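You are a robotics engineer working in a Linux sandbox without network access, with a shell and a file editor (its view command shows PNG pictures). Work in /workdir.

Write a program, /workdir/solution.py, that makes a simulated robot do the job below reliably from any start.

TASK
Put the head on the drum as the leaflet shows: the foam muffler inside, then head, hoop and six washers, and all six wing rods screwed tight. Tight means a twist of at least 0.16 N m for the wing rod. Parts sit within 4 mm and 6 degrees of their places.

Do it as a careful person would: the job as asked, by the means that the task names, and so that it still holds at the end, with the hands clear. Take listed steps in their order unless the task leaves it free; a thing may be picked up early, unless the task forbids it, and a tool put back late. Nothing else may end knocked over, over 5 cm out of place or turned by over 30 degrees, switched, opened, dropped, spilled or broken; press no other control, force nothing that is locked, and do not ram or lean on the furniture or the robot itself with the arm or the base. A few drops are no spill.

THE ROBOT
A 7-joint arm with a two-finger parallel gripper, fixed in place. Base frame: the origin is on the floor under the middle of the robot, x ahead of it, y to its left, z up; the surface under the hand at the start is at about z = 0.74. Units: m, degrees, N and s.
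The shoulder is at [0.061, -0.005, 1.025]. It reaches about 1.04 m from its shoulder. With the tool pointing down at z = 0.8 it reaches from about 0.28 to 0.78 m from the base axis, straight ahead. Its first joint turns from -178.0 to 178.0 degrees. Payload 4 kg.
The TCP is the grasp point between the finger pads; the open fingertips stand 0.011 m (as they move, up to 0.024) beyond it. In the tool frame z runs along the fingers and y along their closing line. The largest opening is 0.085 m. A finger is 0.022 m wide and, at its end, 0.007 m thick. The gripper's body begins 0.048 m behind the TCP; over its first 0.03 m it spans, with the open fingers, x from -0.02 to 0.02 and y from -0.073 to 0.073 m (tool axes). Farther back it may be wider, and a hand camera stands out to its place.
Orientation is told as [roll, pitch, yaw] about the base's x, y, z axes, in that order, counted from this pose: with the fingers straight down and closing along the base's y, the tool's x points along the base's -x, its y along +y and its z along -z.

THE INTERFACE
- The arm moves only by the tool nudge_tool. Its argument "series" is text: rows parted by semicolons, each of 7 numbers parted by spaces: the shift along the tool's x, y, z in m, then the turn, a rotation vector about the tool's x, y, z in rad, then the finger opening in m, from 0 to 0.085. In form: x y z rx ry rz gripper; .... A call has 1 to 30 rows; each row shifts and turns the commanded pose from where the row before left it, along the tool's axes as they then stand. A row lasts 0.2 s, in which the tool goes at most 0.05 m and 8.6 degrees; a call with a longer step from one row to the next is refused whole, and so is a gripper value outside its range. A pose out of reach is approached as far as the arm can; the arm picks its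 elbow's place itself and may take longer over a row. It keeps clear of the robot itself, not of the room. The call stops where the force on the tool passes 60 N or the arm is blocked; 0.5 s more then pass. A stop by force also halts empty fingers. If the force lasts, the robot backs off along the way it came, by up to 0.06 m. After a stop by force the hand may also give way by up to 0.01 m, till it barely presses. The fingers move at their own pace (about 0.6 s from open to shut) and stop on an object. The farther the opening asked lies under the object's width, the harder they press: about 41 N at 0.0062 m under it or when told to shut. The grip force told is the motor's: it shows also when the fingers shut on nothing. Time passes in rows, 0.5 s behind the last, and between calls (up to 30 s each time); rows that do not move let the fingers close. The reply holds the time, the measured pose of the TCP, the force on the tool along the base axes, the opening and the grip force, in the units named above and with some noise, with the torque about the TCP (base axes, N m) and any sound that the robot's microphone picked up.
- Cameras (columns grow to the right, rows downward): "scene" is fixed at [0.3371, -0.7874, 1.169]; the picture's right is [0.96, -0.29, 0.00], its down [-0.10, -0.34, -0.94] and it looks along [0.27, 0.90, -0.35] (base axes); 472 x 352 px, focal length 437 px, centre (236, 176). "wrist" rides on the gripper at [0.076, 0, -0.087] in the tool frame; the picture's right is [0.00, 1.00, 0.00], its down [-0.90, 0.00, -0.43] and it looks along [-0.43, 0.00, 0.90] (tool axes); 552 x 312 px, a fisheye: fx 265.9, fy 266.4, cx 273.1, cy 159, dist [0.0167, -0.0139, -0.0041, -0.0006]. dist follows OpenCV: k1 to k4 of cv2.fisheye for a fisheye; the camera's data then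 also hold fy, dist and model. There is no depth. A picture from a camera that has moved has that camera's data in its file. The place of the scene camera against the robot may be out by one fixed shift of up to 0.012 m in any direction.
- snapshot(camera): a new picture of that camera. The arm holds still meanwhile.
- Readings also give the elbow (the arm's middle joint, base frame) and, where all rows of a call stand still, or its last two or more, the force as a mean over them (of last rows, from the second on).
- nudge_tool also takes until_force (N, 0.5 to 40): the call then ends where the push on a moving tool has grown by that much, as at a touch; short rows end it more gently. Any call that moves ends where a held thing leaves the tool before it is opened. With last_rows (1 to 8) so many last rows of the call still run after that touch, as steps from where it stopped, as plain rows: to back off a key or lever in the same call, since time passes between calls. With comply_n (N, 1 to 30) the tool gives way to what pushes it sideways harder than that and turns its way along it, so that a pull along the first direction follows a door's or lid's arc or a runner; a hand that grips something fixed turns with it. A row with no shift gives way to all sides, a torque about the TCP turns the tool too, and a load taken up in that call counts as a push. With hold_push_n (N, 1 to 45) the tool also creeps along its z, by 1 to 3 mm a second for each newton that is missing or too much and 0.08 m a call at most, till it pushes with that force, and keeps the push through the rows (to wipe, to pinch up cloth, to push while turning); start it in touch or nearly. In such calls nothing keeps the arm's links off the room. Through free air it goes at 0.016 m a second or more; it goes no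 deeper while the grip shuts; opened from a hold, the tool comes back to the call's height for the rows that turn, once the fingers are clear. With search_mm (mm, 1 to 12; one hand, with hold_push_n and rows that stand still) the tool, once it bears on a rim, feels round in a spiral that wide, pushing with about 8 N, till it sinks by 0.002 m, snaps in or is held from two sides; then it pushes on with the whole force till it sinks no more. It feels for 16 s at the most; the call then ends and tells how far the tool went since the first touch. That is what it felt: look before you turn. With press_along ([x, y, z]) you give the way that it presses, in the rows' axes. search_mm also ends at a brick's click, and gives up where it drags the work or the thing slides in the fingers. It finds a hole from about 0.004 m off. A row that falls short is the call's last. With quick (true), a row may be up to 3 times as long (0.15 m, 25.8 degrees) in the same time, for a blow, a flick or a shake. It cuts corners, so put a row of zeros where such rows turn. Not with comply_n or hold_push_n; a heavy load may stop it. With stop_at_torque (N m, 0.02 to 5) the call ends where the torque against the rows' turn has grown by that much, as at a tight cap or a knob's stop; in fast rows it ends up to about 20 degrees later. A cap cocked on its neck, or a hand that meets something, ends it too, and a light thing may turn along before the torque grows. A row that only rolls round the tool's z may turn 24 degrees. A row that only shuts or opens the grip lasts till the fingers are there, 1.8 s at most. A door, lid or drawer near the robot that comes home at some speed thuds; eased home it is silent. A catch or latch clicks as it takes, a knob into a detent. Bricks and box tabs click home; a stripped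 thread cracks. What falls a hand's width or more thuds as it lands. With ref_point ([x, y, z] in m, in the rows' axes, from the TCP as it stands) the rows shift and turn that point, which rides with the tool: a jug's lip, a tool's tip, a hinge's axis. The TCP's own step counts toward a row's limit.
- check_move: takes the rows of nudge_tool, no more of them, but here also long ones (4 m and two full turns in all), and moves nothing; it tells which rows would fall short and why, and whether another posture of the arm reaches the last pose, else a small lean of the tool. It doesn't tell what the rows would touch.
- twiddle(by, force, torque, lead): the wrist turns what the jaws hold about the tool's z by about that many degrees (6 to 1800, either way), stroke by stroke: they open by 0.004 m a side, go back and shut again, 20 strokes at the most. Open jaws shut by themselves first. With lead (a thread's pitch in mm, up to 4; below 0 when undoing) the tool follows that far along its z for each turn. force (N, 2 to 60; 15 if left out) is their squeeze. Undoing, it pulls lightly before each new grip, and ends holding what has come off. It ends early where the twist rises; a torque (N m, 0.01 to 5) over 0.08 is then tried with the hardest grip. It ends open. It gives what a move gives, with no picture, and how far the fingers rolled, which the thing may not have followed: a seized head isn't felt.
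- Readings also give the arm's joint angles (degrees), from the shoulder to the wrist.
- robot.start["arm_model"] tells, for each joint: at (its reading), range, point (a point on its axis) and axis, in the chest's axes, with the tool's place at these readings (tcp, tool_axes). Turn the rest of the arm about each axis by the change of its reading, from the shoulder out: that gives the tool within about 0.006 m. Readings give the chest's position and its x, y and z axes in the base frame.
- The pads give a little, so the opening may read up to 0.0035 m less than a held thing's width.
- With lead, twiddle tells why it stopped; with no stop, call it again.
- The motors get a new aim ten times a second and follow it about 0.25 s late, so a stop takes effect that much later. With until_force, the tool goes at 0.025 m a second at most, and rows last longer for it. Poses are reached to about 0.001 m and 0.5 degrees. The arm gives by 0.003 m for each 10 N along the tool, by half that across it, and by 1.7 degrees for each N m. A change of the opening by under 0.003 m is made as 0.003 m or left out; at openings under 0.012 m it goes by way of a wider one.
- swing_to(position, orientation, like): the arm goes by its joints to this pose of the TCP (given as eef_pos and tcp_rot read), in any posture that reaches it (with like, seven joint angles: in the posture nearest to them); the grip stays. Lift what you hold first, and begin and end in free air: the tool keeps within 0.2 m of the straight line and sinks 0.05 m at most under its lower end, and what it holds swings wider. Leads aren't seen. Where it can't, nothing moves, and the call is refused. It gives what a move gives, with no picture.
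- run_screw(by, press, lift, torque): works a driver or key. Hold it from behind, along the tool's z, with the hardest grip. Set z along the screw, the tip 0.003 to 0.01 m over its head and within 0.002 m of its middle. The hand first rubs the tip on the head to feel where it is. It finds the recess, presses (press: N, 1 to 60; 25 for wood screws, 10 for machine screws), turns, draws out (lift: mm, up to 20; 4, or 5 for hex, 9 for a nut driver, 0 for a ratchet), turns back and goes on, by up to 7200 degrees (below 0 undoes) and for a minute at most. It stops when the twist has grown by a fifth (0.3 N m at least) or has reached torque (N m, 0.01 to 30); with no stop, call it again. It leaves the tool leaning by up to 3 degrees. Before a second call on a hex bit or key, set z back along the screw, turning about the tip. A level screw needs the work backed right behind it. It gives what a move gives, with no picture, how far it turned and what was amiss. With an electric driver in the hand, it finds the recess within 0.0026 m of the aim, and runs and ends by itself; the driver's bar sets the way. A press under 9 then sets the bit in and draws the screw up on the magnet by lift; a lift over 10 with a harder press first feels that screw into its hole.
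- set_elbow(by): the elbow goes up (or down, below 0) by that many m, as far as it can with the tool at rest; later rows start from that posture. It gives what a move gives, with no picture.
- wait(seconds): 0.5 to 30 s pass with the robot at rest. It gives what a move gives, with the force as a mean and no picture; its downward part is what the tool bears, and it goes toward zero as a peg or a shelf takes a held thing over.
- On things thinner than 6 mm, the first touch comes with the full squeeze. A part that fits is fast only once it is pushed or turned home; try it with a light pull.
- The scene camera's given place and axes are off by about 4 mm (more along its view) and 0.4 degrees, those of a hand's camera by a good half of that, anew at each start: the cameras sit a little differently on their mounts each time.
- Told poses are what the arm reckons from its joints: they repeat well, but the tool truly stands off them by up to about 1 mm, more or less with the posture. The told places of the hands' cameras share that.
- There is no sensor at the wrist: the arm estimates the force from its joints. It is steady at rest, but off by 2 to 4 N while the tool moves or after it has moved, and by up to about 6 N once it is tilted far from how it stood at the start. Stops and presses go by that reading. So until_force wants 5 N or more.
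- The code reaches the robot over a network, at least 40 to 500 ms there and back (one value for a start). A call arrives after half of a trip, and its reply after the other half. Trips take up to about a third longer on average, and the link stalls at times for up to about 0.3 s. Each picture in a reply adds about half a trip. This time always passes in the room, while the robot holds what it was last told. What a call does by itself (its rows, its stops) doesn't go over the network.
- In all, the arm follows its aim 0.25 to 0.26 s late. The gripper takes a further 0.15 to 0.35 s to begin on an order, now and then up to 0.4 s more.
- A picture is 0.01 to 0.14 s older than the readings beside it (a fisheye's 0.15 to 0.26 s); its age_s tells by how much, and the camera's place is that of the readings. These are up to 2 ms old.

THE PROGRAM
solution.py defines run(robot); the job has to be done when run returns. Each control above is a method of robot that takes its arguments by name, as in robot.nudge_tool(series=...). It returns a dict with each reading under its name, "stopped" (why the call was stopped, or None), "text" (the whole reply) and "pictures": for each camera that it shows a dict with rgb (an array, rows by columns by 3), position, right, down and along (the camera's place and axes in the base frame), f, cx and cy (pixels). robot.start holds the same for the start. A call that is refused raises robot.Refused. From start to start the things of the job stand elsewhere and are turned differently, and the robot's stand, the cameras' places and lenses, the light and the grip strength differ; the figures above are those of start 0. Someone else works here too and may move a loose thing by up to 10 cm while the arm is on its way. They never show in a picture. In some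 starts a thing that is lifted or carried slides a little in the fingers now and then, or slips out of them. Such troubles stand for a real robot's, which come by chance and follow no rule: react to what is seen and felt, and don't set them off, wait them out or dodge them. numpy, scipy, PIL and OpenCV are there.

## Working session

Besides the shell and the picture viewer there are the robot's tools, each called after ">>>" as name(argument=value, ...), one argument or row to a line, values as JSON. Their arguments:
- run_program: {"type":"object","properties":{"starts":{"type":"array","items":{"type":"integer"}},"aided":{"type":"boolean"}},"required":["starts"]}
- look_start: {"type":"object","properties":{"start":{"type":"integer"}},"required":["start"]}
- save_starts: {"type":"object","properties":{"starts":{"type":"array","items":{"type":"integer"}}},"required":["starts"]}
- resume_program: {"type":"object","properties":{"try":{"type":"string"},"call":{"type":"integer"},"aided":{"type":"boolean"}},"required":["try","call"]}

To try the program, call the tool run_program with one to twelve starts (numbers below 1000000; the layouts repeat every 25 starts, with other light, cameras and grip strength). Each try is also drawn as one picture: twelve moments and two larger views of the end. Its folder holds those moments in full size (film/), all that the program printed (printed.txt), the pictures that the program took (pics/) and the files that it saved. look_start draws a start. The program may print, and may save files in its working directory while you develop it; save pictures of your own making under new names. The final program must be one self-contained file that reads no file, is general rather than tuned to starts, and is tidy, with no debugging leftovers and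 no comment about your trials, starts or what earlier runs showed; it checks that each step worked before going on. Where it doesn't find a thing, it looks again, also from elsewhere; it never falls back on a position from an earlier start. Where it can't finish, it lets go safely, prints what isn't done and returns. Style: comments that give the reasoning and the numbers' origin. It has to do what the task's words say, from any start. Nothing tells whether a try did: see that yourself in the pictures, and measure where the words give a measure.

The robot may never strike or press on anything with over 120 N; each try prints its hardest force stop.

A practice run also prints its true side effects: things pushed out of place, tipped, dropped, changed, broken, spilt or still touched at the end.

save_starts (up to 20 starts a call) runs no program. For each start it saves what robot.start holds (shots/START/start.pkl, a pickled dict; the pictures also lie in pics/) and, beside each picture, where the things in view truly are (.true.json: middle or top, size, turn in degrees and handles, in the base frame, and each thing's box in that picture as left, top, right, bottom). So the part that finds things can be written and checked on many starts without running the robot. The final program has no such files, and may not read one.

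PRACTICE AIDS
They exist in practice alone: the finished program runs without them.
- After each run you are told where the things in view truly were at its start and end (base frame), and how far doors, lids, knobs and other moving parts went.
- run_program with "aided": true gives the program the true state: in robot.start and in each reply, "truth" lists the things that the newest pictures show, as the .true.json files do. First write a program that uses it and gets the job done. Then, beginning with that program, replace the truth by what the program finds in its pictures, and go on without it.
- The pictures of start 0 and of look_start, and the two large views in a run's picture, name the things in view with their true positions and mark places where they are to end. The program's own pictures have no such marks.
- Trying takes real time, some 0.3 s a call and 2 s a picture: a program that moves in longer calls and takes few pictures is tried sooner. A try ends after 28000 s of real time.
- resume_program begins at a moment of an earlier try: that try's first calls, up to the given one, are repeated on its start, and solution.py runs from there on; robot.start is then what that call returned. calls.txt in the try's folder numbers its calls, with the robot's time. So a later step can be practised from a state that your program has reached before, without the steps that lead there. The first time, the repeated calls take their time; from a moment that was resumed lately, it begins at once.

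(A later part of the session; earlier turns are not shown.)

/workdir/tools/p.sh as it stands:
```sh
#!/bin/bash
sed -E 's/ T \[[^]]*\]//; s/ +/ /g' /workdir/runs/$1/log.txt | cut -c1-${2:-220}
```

```bash
cd /workdir && tools/p.sh 024_start126 190 | sed -n '/===== draw/,$p' | grep -v "^ round" | head -42; echo; tools/p.sh 024_start127 190 | sed -n '/===== hoop/,$p' | grep -v "^ round 0.[0-4]"| head -40
```

```text
===== draw t 942.3 cpu 114
 located shell shot 85 [ 0.0352 -0. 0.812 ] true-model [-0.7 -0.3 0. ] tilt 0/0.0 yaw 0.1 | free 0.72 [ 0. -0. -0.3] tilt 0.2
draw need 0.06
 down floor 0.0361 off [-0.0001 -0.0001 -0.0003] | p [0.5664 0.0154 0.8158] err [-0.1 -0.1 -0.3] F [-0.2 -1.6 0.7] op 0.0364 0.2 q [ 2 37 0 103 1 30 -3] t 961.3 
 shut | p [0.5664 0.0152 0.8158] err [-0.1 -0.3 -0.3] F [ 0. -2.5 0.8] op 0.0161 19.9 q [ 2 37 0 103 1 30 -3] t 962.5 
 drawn | p [0.497 0.0133 0.8161] err [5.5 0. 0. ] F [ 8.1 -2.4 -1. ] op 0.0161 19.6 q [ 2 30 0 118 1 21 -4] t 964.7 
 located shell shot 87 [-0.0314 -0.0005 0.812 ] true-model [-1.1 -0.8 0. ] tilt 0/0.0 yaw 0.4 | free 0.80 [ 0.1 -0. -0.1] tilt 0.3
draw need 0.0
 lugs shot 89 0.80 0.87 near [-0.3 -0.7 0. ] far [-0. -0.3 0. ] dist 242.3 ('true-model', array([-1. , -0.3]), 0.3)
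===== hoop t 984.2 cpu 116
 located hoop shot 91 [ 0.0254 -0.295 0.768 ] true-model [-1. -0.3 0. ] tilt 0/0.0 yaw 0.1 | free 0.90 [ 0. -0.1 1.2] tilt 0.2
hoop miss 301.1
 down floor 0.0140 off [-0.0001 0.0001 -0.0005] | p [ 0.5935 -0.3316 0.7919] err [-0.1 0.1 -0.5] F [-0.1 -2.7 0.7] op 0.024 0.1 q [-26 57 14 62 -14 62 -20] t 1000.5 
 shut | p [ 0.5938 -0.3317 0.7924] err [0.2 0. 0. ] F [-0.6 -1.9 0.1] op 0.0029 15.6 q [-26 57 14 62 -13 62 -20] t 1001.7 
 lifted | p [ 0.5943 -0.3314 0.9326] err [0. 0. 0.] F [ 0.1 -1.8 -0.3] op 0.0 15.5 q [-26 50 15 51 -12 80 -22] t 1004.9 STOP stopped in row 13: the held thing left the tool; the commanded po
MISHAP the move was stopped: stopped in row 13: the held thing left the tool; the commanded pose is now the measured one t 1004.9
 DROPPED [ 0.5943 -0.3314 0.9326] [('drum head', [0.627, 0.015, 0.824], 0), ('sleeve washer', [0.516, -0.165, 0.773], 0), ('drum hoop', [0.658, -0.296, 0.771], 1), ('sleeve washer', [0.516, 
 located hoop shot 93 [ 0.0011 -0.311 0.7716] true-model [-1.7 -0.3 -1.6] tilt 1/1.3 yaw 0.5 | free 0.86 [0. 0. 0.] tilt 1.3
hoop miss 316.3
 down floor 0.0171 off [ 0.0001 -0.0002 0.0004] | p [ 0.6631 -0.1916 0.7961] err [ 0.1 -0.2 0.4] F [ 0.4 -2.3 1.2] op 0.0248 0.1 q [-17 58 1 58 -1 65 17] t 1049.6 
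 shut | p [ 0.6632 -0.1913 0.7959] err [0.2 0.1 0.2] F [ 0.1 -2.2 1.1] op 0.0029 15.5 q [-17 58 2 58 -1 65 16] t 1050.8 
 lifted | p [ 0.6641 -0.1911 0.9367] err [0. 0. 0.] F [ 0. -2.4 -0.9] op 0.0 16.0 q [-17 51 2 46 -1 84 16] t 1054.1 STOP stopped in row 13: the held thing left the tool; the commanded pose i
MISHAP the move was stopped: stopped in row 13: the held thing left the tool; the commanded pose is now the measured one t 1054.1
 DROPPED [ 0.6641 -0.1911 0.9367] [('drum head', [0.627, 0.015, 0.824], 0), ('sleeve washer', [0.516, -0.165, 0.773], 0), ('drum hoop', [0.663, -0.259, 0.772], 1), ('sleeve washer', [0.516, 
 located hoop shot 97 [ 0.0053 -0.2748 0.7715] true-model [-1. 0.5 -1.5] tilt 1/0.0 yaw 0.3 | free 0.85 [0.4 0.1 0.1] tilt 1.2
hoop miss 276.3
 down floor 0.0174 off [-0.0005 0.0002 -0.0003] | p [ 0.5738 -0.3126 0.7955] err [-0.5 0.2 -0.3] F [ 1.2 -2. 0.3] op 0.024 0.1 q [-24 54 14 70 -14 58 -19] t 1111.6 
 shut | p [ 0.5737 -0.3133 0.7964] err [-0.6 -0.5 0.6] F [ 0.6 -2.1 0.7] op 0.0029 15.6 q [-24 54 14 70 -13 58 -19] t 1112.8 
 lifted | p [ 0.5737 -0.3126 0.9353] err [0. 0. 0.] F [-0.5 -2. -0.6] op 0.0 15.7 q [-25 45 16 60 -12 77 -21] t 1116.3 STOP stopped in row 13: the held thing left the tool; the commanded pos
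MISHAP the move was stopped: stopped in row 13: the held thing left the tool; the commanded pose is now the measured one t 1116.3
 DROPPED [ 0.5737 -0.3126 0.9353] [('drum head', [0.627, 0.015, 0.824], 0), ('sleeve washer', [0.516, -0.165, 0.773], 0), ('drum hoop', [0.635, -0.278, 0.777], 4), ('sleeve washer', [0.516, 
 located hoop shot 101 [-0.0223 -0.2938 0.7777] true-model [-1.4 0.5 -1.7] tilt 4/4.3 yaw 0.3 | free 0.88 [ 0. -0. 0.] tilt 4.3
hoop miss 295.1
 down floor 0.0231 off [ 0.0007 -0.0001 0.0004] | p [ 0.6394 -0.1744 0.8027] err [ 0.7 -0.1 0.4] F [ 0. -2.1 0.8] op 0.0248 0.1 q [-16 56 1 62 0 66 16] t 1196.5 
 shut | p [ 0.6393 -0.174 0.8025] err [0.6 0.3 0.2] F [-0.8 -2.2 0.9] op 0.0029 15.8 q [-16 56 1 62 0 66 16] t 1197.7 
 lifted | p [ 0.643 -0.1748 0.9429] err [0. 0. 0.] F [-0.7 -1. -1.2] op 0.0 15.9 q [-16 49 1 49 0 85 16] t 1200.8 STOP stopped in row 13: the held thing left the tool; the commanded pose is 
MISHAP the move was stopped: stopped in row 13: the held thing left the tool; the commanded pose is now the measured one t 1200.8
 DROPPED [ 0.643 -0.1748 0.9429] [('drum head', [0.627, 0.015, 0.824], 0), ('sleeve washer', [0.516, -0.165, 0.773], 0), ('drum hoop', [0.642, -0.247, 0.778], 5), ('sleeve washer', [0.516, -
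 located hoop shot 105 [-0.0154 -0.261 0.7761] true-model [-1.2 -0.3 -1.1] tilt 3/3.6 yaw -0.4 | free 0.86 [ 0. -0. 0.] tilt 3.6
hoop miss 268.3
 down floor 0.0172 off [ 0.0006 -0.0002 0.0001] | p [ 0.5594 -0.3048 0.8059] err [ 0.6 -0.2 0.1] F [-0.2 -2.3 -0.5] op 0.024 0.0 q [-23 53 15 70 -11 62 -17] t 1288.1 
 shut | p [ 0.5592 -0.3047 0.8058] err [ 0.4 -0.1 -0. ] F [-1. -2.2 -0.5] op 0.0029 15.1 q [-23 53 15 70 -11 62 -17] t 1289.5 

===== hoop t 1181.8 cpu 202
 round 0.9 [ 0.683 -0.23 0.768] -0.25 tilt 0.0
 located hoop shot 141 [ 0.0249 -0.2951 0.768 ] true-model [0. 0. 0.] tilt 0/0.0 yaw 0.2 | free 0.90 [ 0.1 -0. 0.9] tilt 0.1
hoop miss 302.2
 down floor 0.0140 off [-0.0006 0.0003 -0.0002] | p [ 0.5918 -0.2815 0.7922] err [-0.6 0.3 -0.2] F [1.1 0.3 2.8] op 0.024 0.0 q [-26 54 5 70 -4 57 -29] t 1199.5 
 shut | p [ 0.592 -0.2817 0.7925] err [-0.4 0.1 0.1] F [1.3 0.2 2.6] op 0.0028 18.3 q [-26 54 5 70 -4 57 -29] t 1200.7 
 lifted | p [ 0.5922 -0.2817 0.9331] err [-0.2 0.1 0.7] F [ 1.5 -1. -1.3] op 0.0048 19.6 q [-25 45 6 60 -4 75 -30] t 1203.9 
 hoop down | p [ 0.627 -0.0406 0.8652] err [0. 0. 0.] F [ 2.2 1.6 -0.7] op 0.0036 18.2 q [ -9 45 -10 74 8 61 1] t 1212.5 STOP stopped in row 4: the force on the tool changed by as much as wa
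 round 0.55 [0.6213 0.0617 0.828 ] 1.73 tilt 0.0
 round 0.55 [0.6213 0.0617 0.828 ] 1.73 tilt 0.0
 round 0.83 [0.6227 0.0629 0.8336] 2.42 tilt 3.7
 located hoop shot 143 [-0.0351 -0.0022 0.8336] true-model [ 0.3 0. -0.6] tilt 4/3.7 yaw 0.6 | free 0.82 [0. 0.1 0. ] tilt 3.8
hoop miss 2.4
 down floor 0.0897 off [-0. -0.0002 -0.0012] | p [ 0.627 -0.0395 0.8674] err [-0. -0.2 -1.2] F [ 1.3 -0.4 3.3] op 0.024 0.2 q [-7 44 -9 75 11 62 -2] t 1260.7 
 shut | p [ 0.6269 -0.039 0.8682] err [-0.1 0.3 -0.4] F [2. 0.9 2.9] op 0.0028 18.1 q [-7 44 -9 75 11 62 -3] t 1261.9 
 lifted | p [ 0.6262 -0.0359 1.0079] err [0. 0. 0.] F [ 1.3 -0.7 2. ] op 0.0 16.4 q [-6 38 -9 60 9 82 0] t 1265.3 STOP stopped in row 13: the held thing left the tool; the commanded pose is 
MISHAP the move was stopped: stopped in row 13: the held thing left the tool; the commanded pose is now the measured one t 1265.3
 DROPPED [ 0.6262 -0.0359 1.0079] [('drum head', [0.629, -0.105, 0.802], 23), ('sleeve washer', [0.516, -0.115, 0.773], 0), ('drum hoop', [0.629, -0.106, 0.813], 19), ('sleeve washer', [0.51
Traceback (most recent call last):
 File "solution.py", line 2454, in run
 step('hoop'); big.hoop_on()
 ~~~~~~~~~~~^^
 File "solution.py", line 1976, in hoop_on
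 p, R = bench.hoop = bench.locate(HOOP, guess)
 ~~~~~~~~~~~~^^^^^^^^^^^^^
 File "solution.py", line 1578, in locate
 raise Failed("a part of the drum is not in sight")
<run_path>.Failed: a part of the drum is not in sight

===== FAILED t 1589.3 cpu 501
```

```bash
cd /workdir && for r in runs/02[0134]_*; do echo -n "$r: "; grep -E "^ +shut " $r/log.txt 2>/dev/null | sed -E 's/.* op ([0-9.]+) ([0-9.]+) .*/\1 \2/' | awk '$1<0.04{printf "%d:%.0f ",$1*1000+.5,$2}' | cut -c1-170; echo; done | grep ":.*:"
```

```text
runs/021_start100: 7:29 5:27 13:29 5:26 32:29 
runs/021_start102: 5:26 5:27 32:30 5:27 32:30 32:30 32:30 32:29 32:30 
runs/021_start105: 32:44 5:40 5:40 33:44 
runs/021_start106: 0:25 32:31 
runs/021_start115: 5:31 32:33 32:34 32:34 0:28 5:31 32:34 32:34 5:31 32:34 
runs/021_start121: 32:25 5:23 0:15 32:25 0:20 0:15 5:22 32:25 32:25 
runs/023_start100: 20:28 20:29 20:29 20:29 20:29 20:29 20:28 20:29 
runs/023_start102: 19:30 20:30 19:30 20:30 19:29 5:27 5:26 32:30 5:27 32:30 32:30 32:30 0:24 32:30 32:29 32:30 0:24 16:29 3:26 16:10 15:9 16:12 16:12 16:12 16:11 16:11 16:12 16:11 15:12 
runs/023_start105: 19:44 19:43 19:44 32:44 0:34 0:34 5:41 5:40 33:44 32:44 33:44 7:43 5:40 33:44 16:44 16:44 3:40 3:39 16:21 16:17 16:18 15:17 16:21 16:20 7:44 7:43 7:44 7:44 7:45 
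runs/023_start114: 40:7 40:7 40:7 
runs/023_start121: 40:5 19:25 19:25 32:24 5:22 5:22 5:22 32:25 32:25 32:24 32:25 32:25 7:25 16:25 16:25 3:21 3:20 3:20 3:21 16:12 16:12 15:12 15:12 16:12 15:13 15:12 16:12 7:24 
runs/023_start124: 38:2 19:34 20:35 19:35 19:35 19:35 19:35 19:34 20:35 
runs/024_start125: 39:6 18:32 7:31 5:29 5:29 32:32 7:32 32:32 32:32 32:32 32:32 32:31 16:32 3:27 16:15 15:16 15:16 15:15 16:15 16:15 7:32 7:31 7:32 7:32 7:32 7:32 
runs/024_start126: 18:20 5:17 5:17 5:17 32:20 32:20 32:20 5:17 32:20 32:20 32:20 16:20 3:16 3:16 3:16 3:16 3:15 3:16 3:16 3:16 
runs/024_start127: 18:22 5:19 5:19 33:22 5:19 32:22 32:22 32:22 32:22 16:22 3:18 3:18 
runs/024_start128: 19:37 32:37 32:37 5:34 16:36 3:32 16:17 16:18 16:14 15:15 15:15 16:15 7:36 7:37 7:36 7:36 
runs/024_start130: 18:27 33:27 5:24 0:22 5:23 0:22 33:27 33:27 0:18 33:27 32:26 32:27 7:28 16:27 3:23 16:11 16:10 16:10 15:11 16:10 16:11 7:27 7:27 7:27 7:27 7:27 33:26 7:27 
runs/024_start131: 20:33 32:33 32:32 32:33 32:33 32:33 16:33 3:29 16:12 16:12 15:10 15:10 15:9 15:10 7:33 7:33 7:32 7:33 7:33 7:33 
runs/024_start133: 18:40 17:39 32:40 32:40 32:40 5:37 16:39 3:35 16:20 16:19 16:19 16:20 16:20 
runs/024_start137: 20:21 32:21 32:20 32:21 32:21 16:20 3:17 3:17 3:17 3:16 3:17 3:16 3:16 3:16 
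runs/024_start139: 18:27 32:27 5:24 32:27 32:27 32:27 32:27 0:22 0:22 0:22 32:27 32:27 16:27 3:23 16:8 16:11 16:11 16:11 16:10 
runs/024_start140: 20:42 5:38 32:42 5:38 32:42 5:38 32:42 32:42 32:42 32:42 16:42 3:37 16:20 16:16 16:16 15:17 15:16 16:16 7:42 7:42 7:41 7:42 7:42 7:42 
runs/024_start146: 18:22 33:22 5:19 5:18 32:22 32:22 33:22 36:21 33:22 5:19 32:22 32:22 16:22 3:18 16:13 16:13 16:10 15:11 16:10 15:10 7:22 7:22 7:21 7:21 7:22 7:22 
runs/024_start149: 20:22 19:21 32:22 5:20 7:22 32:22 32:22 32:22 5:19 32:20 32:22 16:22 3:18 15:9 15:9 16:10 16:10 16:10 16:11 7:22 7:22 7:22 7:22 7:22 7:22 
```

```bash
cd /workdir && wc -l src/*.py exp/j1.py exp/hooks.py && ls
```

```text
   177 src/a_core.py
   101 src/b_solid.py
   197 src/c_arm.py
   154 src/d_view.py
    60 src/e_board.py
   144 src/f_fit.py
   146 src/g_rods.py
   165 src/h_things.py
   187 src/i_plan.py
   266 src/j_bench.py
   119 src/k_hand.py
   127 src/l_rack.py
   223 src/m_parts.py
   259 src/n_fasten.py
    64 exp/j1.py
    75 exp/hooks.py
  2464 total
__pycache__
exp
pics
runs
shots
solution.py
src
start0
tools
view
```

```bash
cd /workdir && cat src/a_core.py src/b_solid.py src/c_arm.py
```

```text
from contextlib import contextmanager, suppress
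from functools import cached_property, lru_cache
from itertools import islice, product

import cv2
import numpy as np
from scipy import ndimage
from scipy.optimize import least_squares, minimize
from scipy.spatial import cKDTree
from scipy.spatial.transform import Rotation

UP = np.array([0.0, 0.0, 1.0])
DOWN = np.diag([-1.0, 1.0, -1.0])      # tool axes at roll = pitch = yaw = 0
TABLE = 0.74
CAMERA = np.array([0.076, 0.0, -0.087])     # the hand's camera in the tool frame


class Failed(Exception):
    """A step could not be done."""


class Mishap(Failed):
    """A try at a step went wrong in a way that a fresh look and a new try may mend."""


def unit(v):
    v = np.asarray(v, float)
    return v / np.linalg.norm(v)


def turn(axis, degrees):
    return Rotation.from_rotvec(unit(axis) * np.radians(degrees)).as_matrix()


def heading(degrees):
    return np.array([np.cos(np.radians(degrees)), np.sin(np.radians(degrees)), 0.0])


def bearing(v):
    return float(np.degrees(np.arctan2(v[1], v[0])))


def wrap(degrees, period=360.0):
    return (degrees + period / 2) % period - period / 2


def angle(u, v):
    return float(np.degrees(np.arccos(np.clip(unit(u) @ unit(v), -1, 1))))


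def turn_onto(u, v):
    """The least turn that takes one direction to the other."""
    return turn(np.cross(u, v) + 1e-9, angle(u, v))


def turn_between(A, B):
    return float(np.degrees(np.arccos(np.clip((np.trace(A.T @ B) - 1) / 2, -1, 1))))


def at(p, z):
    return np.array([p[0], p[1], z])


def tool(yaw, lean=0.0, roll=0.0):
    """Tool axes: the fingers lean from straight down toward the heading yaw, and the
    camera (at roll 0) is behind them, looking that way too."""
    return turn(UP, yaw) @ turn([0, 1, 0], -lean) @ DOWN @ turn(UP, roll)


def frame(z, y):
    """Axes with the given z, and a y as near as can be to the given one."""
    z = unit(z)
    x = unit(np.cross(y, z))
    return np.column_stack([x, np.cross(z, x), z])


def tip_reach(opening):
    """How far the fingertips stand beyond the TCP. They swing on parallel links, 57.5 mm long,
    which gives the stated 11 mm when open and 24 mm when shut."""
    return np.sqrt(0.0575 ** 2 - (opening / 2 - 0.0055) ** 2) - 0.033


class Kinematics:
    """The arm's own model, used to choose postures that keep clear of the joint limits."""

    def __init__(self, start):
        model = start["arm_model"]
        chest = np.array(start["chest position"])
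        self.zero = np.array(model["at"], float)
        self.limit = np.array(model["range"], float)
        self.points = np.array(model["point"]) + chest
        self.axes = np.array([unit(a) for a in model["axis"]])
        self.cross = np.array([np.cross(np.eye(3), a) for a in self.axes])
        self.tcp = np.array(model["tcp"]) + chest
        self.tool_axes = Rotation.from_matrix(np.array(model["tool_axes"]).T).as_matrix()

    def forward(self, q):
        """TCP, tool axes, and the place and axis of every joint."""
        R, t = np.eye(3), np.zeros(3)
        points, axes = np.empty((7, 3)), np.empty((7, 3))
        for i, a in enumerate(np.radians(q - self.zero)):
            points[i], axes[i] = R @ self.points[i] + t, R @ self.axes[i]
            K = self.cross[i]
            R = R @ (np.eye(3) + np.sin(a) * K + (1 - np.cos(a)) * K @ K)
            t = points[i] - R @ self.points[i]
        return R @ self.tcp + t, R @ self.tool_axes, points, axes

    def solve(self, p, R, q, swivel=0.05):
        """Damped least squares from q; by default the elbow's swivel (joint 3) is nearly held."""
        q = np.array(q, float)
        weight = np.array([1, 1, swivel, 1, 1, 1, 1])
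        for _ in range(40):
            here, axes_now, points, axes = self.forward(q)
            error = np.r_[p - here, 0.3 * Rotation.from_matrix(R @ axes_now.T).as_rotvec()]
            size = np.linalg.norm(error)
            if size < 3e-4:
                return q
            J = np.vstack([np.cross(axes, here - points).T, 0.3 * axes.T]) * weight
            step = weight * (J.T @ np.linalg.solve(J @ J.T + 2e-4 * np.eye(6), error))
            q += np.degrees(step * min(1.0, 0.5 / np.abs(step).max()))
        return None

    def margin(self, q):
        """Degrees left to the nearest joint limit; a nearly straight elbow counts as one."""
        return min(np.min(q - self.limit[:, 0]), np.min(self.limit[:, 1] - q), q[3] - 12)

    def awkward(self, q):
        """How much a posture is to be avoided: near a limit, with the elbow swung out or low, or the
        wrist turned over or nearly straight."""
        return (3 * max(25 - self.margin(q), 0) + 0.8 * abs(q[2]) + 2 * max(q[1] - 80, 0)
                + 0.6 * max(abs(q[4]) - 90, 0) + 2 * max(20 - abs(q[5]), 0))

    def track(self, q, poses):
        """The posture that rows through these poses end in, for the arm follows them with the least
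        motion of its joints; None if that runs into a limit."""
        least = min(2, self.margin(q) - 1)
        for p, R in poses:
            q = self.solve(p, R, q, swivel=1)
            if q is None or self.margin(q) < least:
                return None
        return q

    def postures(self, p, R):
        """Elbow-up postures that reach the pose, with either bend of the wrist."""
        wrist = p - 0.31 * R[:, 2]
        found = []
        for swivel in (0, 25, -25, 55, -55):
            seed = [bearing(wrist - self.points[0]) + 0.5 * swivel, 40, swivel, 80, 0, 0, 0]
            q = self.aim_wrist(wrist, R, np.array(seed, float))
            q = None if q is None else self.solve(p, R, q)
            if q is None:
                continue
            for flip in (0, 1):
                other = wrap(q + flip * np.array([0, 0, 0, 0, 180, -2 * q[5], 180]))
                other = self.solve(p, R, other)
                if other is not None and self.margin(wrap(other)) > 0:
                    found.append(wrap(other))
        return found

    def aim_wrist(self, wrist, R, q):
        """A first guess: joints 1, 2 and 4 bring the wrist there, 5 to 7 give the orientation."""
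        for _ in range(15):
            _, _, points, axes = self.forward(q)
            error = wrist - points[5]
            if np.linalg.norm(error) < 0.004:
                break
            J = np.cross(axes[[0, 1, 3]], points[5] - points[[0, 1, 3]]).T
            step = J.T @ np.linalg.solve(J @ J.T + 1e-3 * np.eye(3), error)
            q[[0, 1, 3]] += np.degrees(step * min(1.0, 0.4 / np.abs(step).max()))
        else:
            if np.linalg.norm(error) > 0.02:
                return None
        _, straight, _, axes = self.forward(q)
        basis = frame(axes[4], axes[5])
        a, b, c = Rotation.from_matrix(basis.T @ R @ straight.T @ basis).as_euler("ZYZ", degrees=True)
        q[4:] = a, b, c * np.sign(axes[4] @ axes[6])
        return q


# ---------------------------------------------------------------------------- solids

class Box:
    def __init__(self, centre, axes, half):
        self.centre, self.axes, self.half = np.array(centre), axes, np.array(half)
        self.reach = np.linalg.norm(half)

    def distance(self, points):
        d = np.abs((points - self.centre) @ self.axes) - self.half
        return np.linalg.norm(np.maximum(d, 0), axis=-1) + np.minimum(d.max(-1), 0)

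    def entry(self, eye, rays):
        """How far along each ray from the eye the box begins; 9 where the ray misses it."""
        start, way = (eye - self.centre) @ self.axes, rays @ self.axes + 1e-12
        a, b = (-self.half - start) / way, (self.half - start) / way
        enter = np.minimum(a, b).max(-1)
        return np.where((enter < np.maximum(a, b).min(-1)) & (enter > 0), enter, 9.0)


class Cylinder:
    """From one end's middle to the other's; with a bore it is a tube."""

    def __init__(self, a, b, radius, bore=None):
        self.centre, self.axis = (a + b) / 2, unit(b - a)
        self.half, self.radius, self.bore = np.linalg.norm(b - a) / 2, radius, bore
        self.reach = np.hypot(self.half, radius)

    def distance(self, points):
        v = points - self.centre
        h = v @ self.axis
        r = np.sqrt(np.maximum((v * v).sum(-1) - h * h, 0))
        across = r - self.radius if self.bore is None else np.maximum(r - self.radius, self.bore - r)
        along = np.abs(h) - self.half
        return np.hypot(np.maximum(across, 0), np.maximum(along, 0)) + np.minimum(np.maximum(across, along), 0)

    def entry(self, eye, rays):
        """How far along each ray from the eye the cylinder begins; 9 where the ray misses it."""
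        axes = frame(self.axis, [0.6, 0.7, 0.1])
        start, way = (eye - self.centre) @ axes, rays @ axes + 1e-12
        flat = (way[..., :2] ** 2).sum(-1)
        nearest = -(way[..., :2] @ start[:2]) / flat
        chord = nearest ** 2 - (start[:2] @ start[:2] - self.radius ** 2) / flat
        a, b = (-self.half - start[2]) / way[..., 2], (self.half - start[2]) / way[..., 2]
        enter = np.maximum(nearest - np.sqrt(np.abs(chord)), np.minimum(a, b))
        leave = np.minimum(nearest + np.sqrt(np.abs(chord)), np.maximum(a, b))
        return np.where((chord > 0) & (enter < leave) & (enter > 0), enter, 9.0)


class Heap:
    """A shapeless thing, as a cloud of balls."""

    def __init__(self, points, radius):
        self.tree, self.radius, self.centre = cKDTree(points), radius, points.mean(0)
        self.reach = np.linalg.norm(points - self.centre, axis=1).max() + radius

    def distance(self, points):
        return np.minimum(self.tree.query(points, distance_upper_bound=0.08)[0], 0.08) - self.radius


def post(p, low, high, radius, bore=None):
    return Cylinder(at(p, low), at(p, high), radius, bore)


@lru_cache(None)
def hand_shape(opening):
    """The hand as balls (x, y, z, radius) in the tool frame. The fingertips are bare points of
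    their surface; the rest, measured off pictures of the hand, is a little too big."""
    tip, h = tip_reach(opening), opening / 2
    balls = []
    for back, thick in ((0, .007), (.004, .007), (.008, .007), (.013, .008), (.019, .009), (.026, .012),
                        (.0375, .020)):
        balls += [(x, side * y, tip - back, 0) for x in np.linspace(-.011, .011, 6)
                  for y in (h, h + thick) for side in (-1, 1)]
    for back, wide in ((.047, .031), (.059, .041), (.072, .052), (.087, .063), (.104, .063)):
        outer = min(h + wide, .075)
        balls += [(x, y, tip - back, .009) for x in (-.012, .012)
                  for y in np.linspace(.009 - outer, outer - .009, 7) if back > .06 or abs(y) > h + .008]
    balls += [(0, 0, z, .05) for z in np.arange(-.115, -.33, -.03)]
    balls += [(.078, y, -.095, .022) for y in (-.008, .008)] + [(.055, 0, -.115, .022)]
    balls += [(.055, y, -.175, .032) for y in (-.02, .02)]
    return np.array(balls)


TIP_CORNERS = [0, 1, 2, 3, 20, 21, 22, 23]      # among the hand's balls


def gaps(points, radii, solids):
    """The least gap between a group of balls (the last axis but one) and the table or the solids."""
    gap = (points[..., 2] - radii).min(-1) - TABLE
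    low, high = points.reshape(-1, 3).min(0), points.reshape(-1, 3).max(0)
    for solid in solids:
        if np.linalg.norm(solid.centre - np.clip(solid.centre, low, high)) < solid.reach + 0.08:
            gap = np.minimum(gap, (solid.distance(points) - radii).min(-1))
    return gap


def clearance(p, R, balls, solids):
    """The gap that balls riding with a tool at this pose, or at each of many poses, keep to the solids."""
    return gaps(p[..., None, :] + balls[:, :3] @ np.swapaxes(R, -1, -2), balls[:, 3], solids)


# ---------------------------------------------------------------------------- the arm

class Arm:
    """Moves the tool to poses given in the base frame."""

    def __init__(self, robot):
        self.robot = robot
        self.kin = Kinematics(robot.start)
        self.read(robot.start)
        self.grip = min(self.opening, 0.085)
        self.load = np.zeros((0, 4))        # what the hand holds, as balls in the tool frame
        self.rebase()

    def read(self, reply):
        self.reply = reply
        self.p = np.array(reply["eef_pos"], float)
        self.R = Rotation.from_euler("xyz", reply["tcp_rot"], degrees=True).as_matrix() @ DOWN
        self.q = np.array(reply["joint angles"], float)
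        self.force = np.array(reply["wrist_force"], float)
        self.opening = reply["opening"]
        self.stopped = reply["stopped"]
        return reply

    def rebase(self):
        """Rows count from the commanded pose, which is not told: take the measured one for it."""
        self.aim_p, self.aim_R, self.samples = self.p, self.R, 1

    def refine(self, at_most=4):
        """In free air the arm comes to rest within about 0.7 mm of its commanded pose, now on this
        side and now on that, so a running mean of the readings finds that pose."""
        self.samples = min(self.samples + 1, at_most)
        spin = Rotation.from_matrix(self.aim_R.T @ self.R).as_rotvec()
        self.aim_p = self.aim_p + (self.p - self.aim_p) / self.samples
        self.aim_R = self.aim_R @ Rotation.from_rotvec(spin / self.samples).as_matrix()

    def send(self, rows, **options):
        for i in range(0, len(rows), 30):
            series = "; ".join(" ".join("%.6f" % x for x in row) for row in rows[i:i + 30])
            self.read(self.robot.nudge_tool(series=series, **options))
            if self.stopped:
                break

    def rows(self, poses, step=0.045, twist=8.0):
        """Straight legs through the poses, cut into rows of at most this step (m) and twist (degrees)."""
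        rows, p0, R0 = [], self.aim_p, self.aim_R
        for p, R in poses:
            shift, spin = p - p0, Rotation.from_matrix(R0.T @ R).as_rotvec()
            n = int(np.ceil(max(np.linalg.norm(shift) / step, np.degrees(np.linalg.norm(spin)) / twist, 1)))
            for i in range(n):
                axes = R0 @ Rotation.from_rotvec(spin * i / n).as_matrix()
                rows.append([*(axes.T @ shift / n), *(spin / n), self.grip])
            p0, R0 = p, R
        return rows

    def follow(self, poses, step=0.045, twist=8.0, **options):
        """Goes through the poses; True if nothing stopped it."""
        self.send(self.rows(poses, step, twist), **options)
        self.aim_p, self.aim_R = poses[-1]
        if self.stopped or "hold_push_n" in options:
            self.rebase()
        return not self.stopped

    def move(self, p, R=None, **options):
        return self.follow([(np.array(p, float), self.aim_R if R is None else R)], **options)

    def shift(self, by, **options):
        return self.move(self.aim_p + by, **options)

    def roll(self, degrees, advance=0.0, twist=23.0, **options):
        """Turns about the tool's z by rows of at most this twist, and goes so far along it."""
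        n = int(abs(degrees) / twist) + 1
        self.send([[0, 0, advance / n, 0, 0, np.radians(degrees) / n, self.grip]] * n, **options)
        self.aim_p, self.aim_R = self.aim_p + advance * self.aim_R[:, 2], self.aim_R @ turn(UP, degrees)
        if self.stopped:
            self.rebase()

    def rest(self, seconds=0.5):
        self.read(self.robot.wait(seconds=seconds))

    def set_grip(self, opening):
        self.grip = float(np.clip(opening, 0, 0.085))
        self.send([[0, 0, 0, 0, 0, 0, self.grip]])
        return self.opening

    def arrived(self):
        return np.linalg.norm(self.p - self.aim_p) < 0.004 and turn_between(self.R, self.aim_R) < 2.5

    def strain(self, q):
        return 0.2 * np.abs(q - self.q).max() + self.kin.awkward(q)

    def postures(self, p, R):
        """The postures that have a pose in comfortable reach, best first."""
        return sorted([q for q in self.kin.postures(p, R) if self.kin.margin(q) > 6], key=self.strain)

    def reaches(self, p, R):
        return bool(self.postures(p, R))

    def raised(self, p, R, q, height):
        """The pose lifted to that height, and drawn in toward the shoulder or pushed out from it if reach
        calls for that, with its posture."""
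        inward = unit(at(self.kin.points[1] - p, 0))
        for draw in sorted(np.arange(-0.1, 0.2, 0.02), key=abs):
            there = at(p, max(height, p[2])) + inward * draw
            posture = self.kin.solve(there, R, q)
            if posture is not None and self.kin.margin(posture) > min(3, self.kin.margin(q) - 1):
                return there, posture
        return p, q

    def sweep(self, first, last):
        """The poses that the tool takes when all joints go evenly from one posture to another."""
        poses = [self.kin.forward(first + (last - first) * t)[:2] for t in np.linspace(0, 1, 41)]
        step, twist = (0.03, 5.5) if len(self.load) else (0.042, 7.6)
        pace = np.cumsum([0] + [max(np.linalg.norm(p - o) / step, turn_between(R, O) / twist)
                                for (o, O), (p, R) in zip(poses, poses[1:])])
        marks = np.interp(np.linspace(0, pace[-1], int(pace[-1]) + 2), pace, np.linspace(0, 1, 41))
        return [self.kin.forward(first + (last - first) * t)[:2] for t in marks]

    def route(self, p, R, goal, solids, heights):
        """Up, across at the first of the heights that is clear of the solids, and down to a posture: the
        poses on the way and the posture over the goal. None if no height is clear."""
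        balls = np.vstack([hand_shape(round(max(self.grip, self.opening), 3)), self.load])
        for height in heights:
            up, first = self.raised(self.aim_p, self.aim_R, self.q, height)
            over, last = self.raised(p, R, goal, height)
            across = self.sweep(first, last)
            if clearance(*map(np.array, zip(*across)), balls, solids).min() > 0.015:
                return [(up, self.aim_R)] + across[1:-1] + [(over, R)], last
        return None

    def swing(self, goal, pose=None):
        """Goes by the joints to a posture, in legs so short that the tool strays and sinks less than
        swing_to allows, for then it takes the straight way. False if that is refused."""
        def direct(first, last):
            way = np.array([pose[0] for pose in self.sweep(first, last)])
            return min(way[0, 2], way[-1, 2]) - way[:, 2].min() < 0.03 and \
                np.linalg.norm(way - np.linspace(way[0], way[-1], len(way)), axis=1).max() < 0.12

        for legs in range(1, 9):
            stops = np.linspace(self.q, goal, legs + 1)
            if all(map(direct, stops, stops[1:])):
                break
        poses = [self.kin.forward(q)[:2] for q in stops[1:]]
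        for q, (p, R) in zip(stops[1:], poses[:-1] + [pose or poses[-1]]):
            angles = Rotation.from_matrix(R @ DOWN.T @ turn([0, 1, 0], 0.001)).as_euler("xyz", degrees=True)
            try:
                self.read(self.robot.swing_to(position=p.tolist(), orientation=angles.tolist(), like=q.tolist()))
            except self.robot.Refused as refusal:
                LOG('   REFUSED', self.q.round(), q.round(), goal.round(), p, refusal)
                return False
            self.aim_p, self.aim_R, self.samples = p, R, 4
            self.report_trouble()
        return True

    def swing_round(self, goal, pose):
        """The hand may have no room to turn while the arm is folded up: this turns it with the arm raised
        and half stretched, where it hangs free over all that is on the table."""
        return all(self.swing(np.r_[q[0], 15, 0, 85, q[4:]]) for q in (self.q, goal)) and self.swing(goal, pose)

    def travel(self, p, R, solids):
        """Goes to a pose over the solids: by rows if they lead to a good posture, else by the slower swing."""
        p = np.array(p, float)
        goals = self.postures(p, R)
        for goal in goals[:4]:
            lowest = max(p[2], self.aim_p[2])
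            heights = [lowest] + [h for h in (0.87, 0.90, 0.93, 0.97, 1.01, 1.06, 1.12) if h > lowest + 0.01]
            route = self.route(p, R, goal, solids, heights)
            end = route and self.kin.track(self.q, route[0] + [(p, R)])
            if end is not None and self.kin.awkward(end) < self.kin.awkward(goal) + 25:
                self.follow(route[0])
                self.report_trouble()
                ROWS(self, route, end)
                break
            route = self.route(p, R, goal, solids, [max(lowest, 0.97)] + [h for h in heights[1:] if h > 0.97])
            if route:
                MARK(self)
                self.move(*route[0][0])
                self.report_trouble()
                if self.swing(route[1], route[0][-1]) or self.swing_round(route[1], route[0][-1]):
                    SWUNG(self, end)
                    break
        else:
            raise Mishap("there is no way to a place" if goals else "a place is out of reach")
        self.refine()
        if np.linalg.norm(p - self.aim_p) > 1e-4:
            self.move(p, R)
            self.report_trouble()
            self.refine()
        if not self.arrived():
            self.rebase()
            raise Mishap("the arm fell short of a place")

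    def report_trouble(self):
        if self.stopped:
            self.rebase()
            raise Mishap("the move was stopped: " + self.stopped)
```

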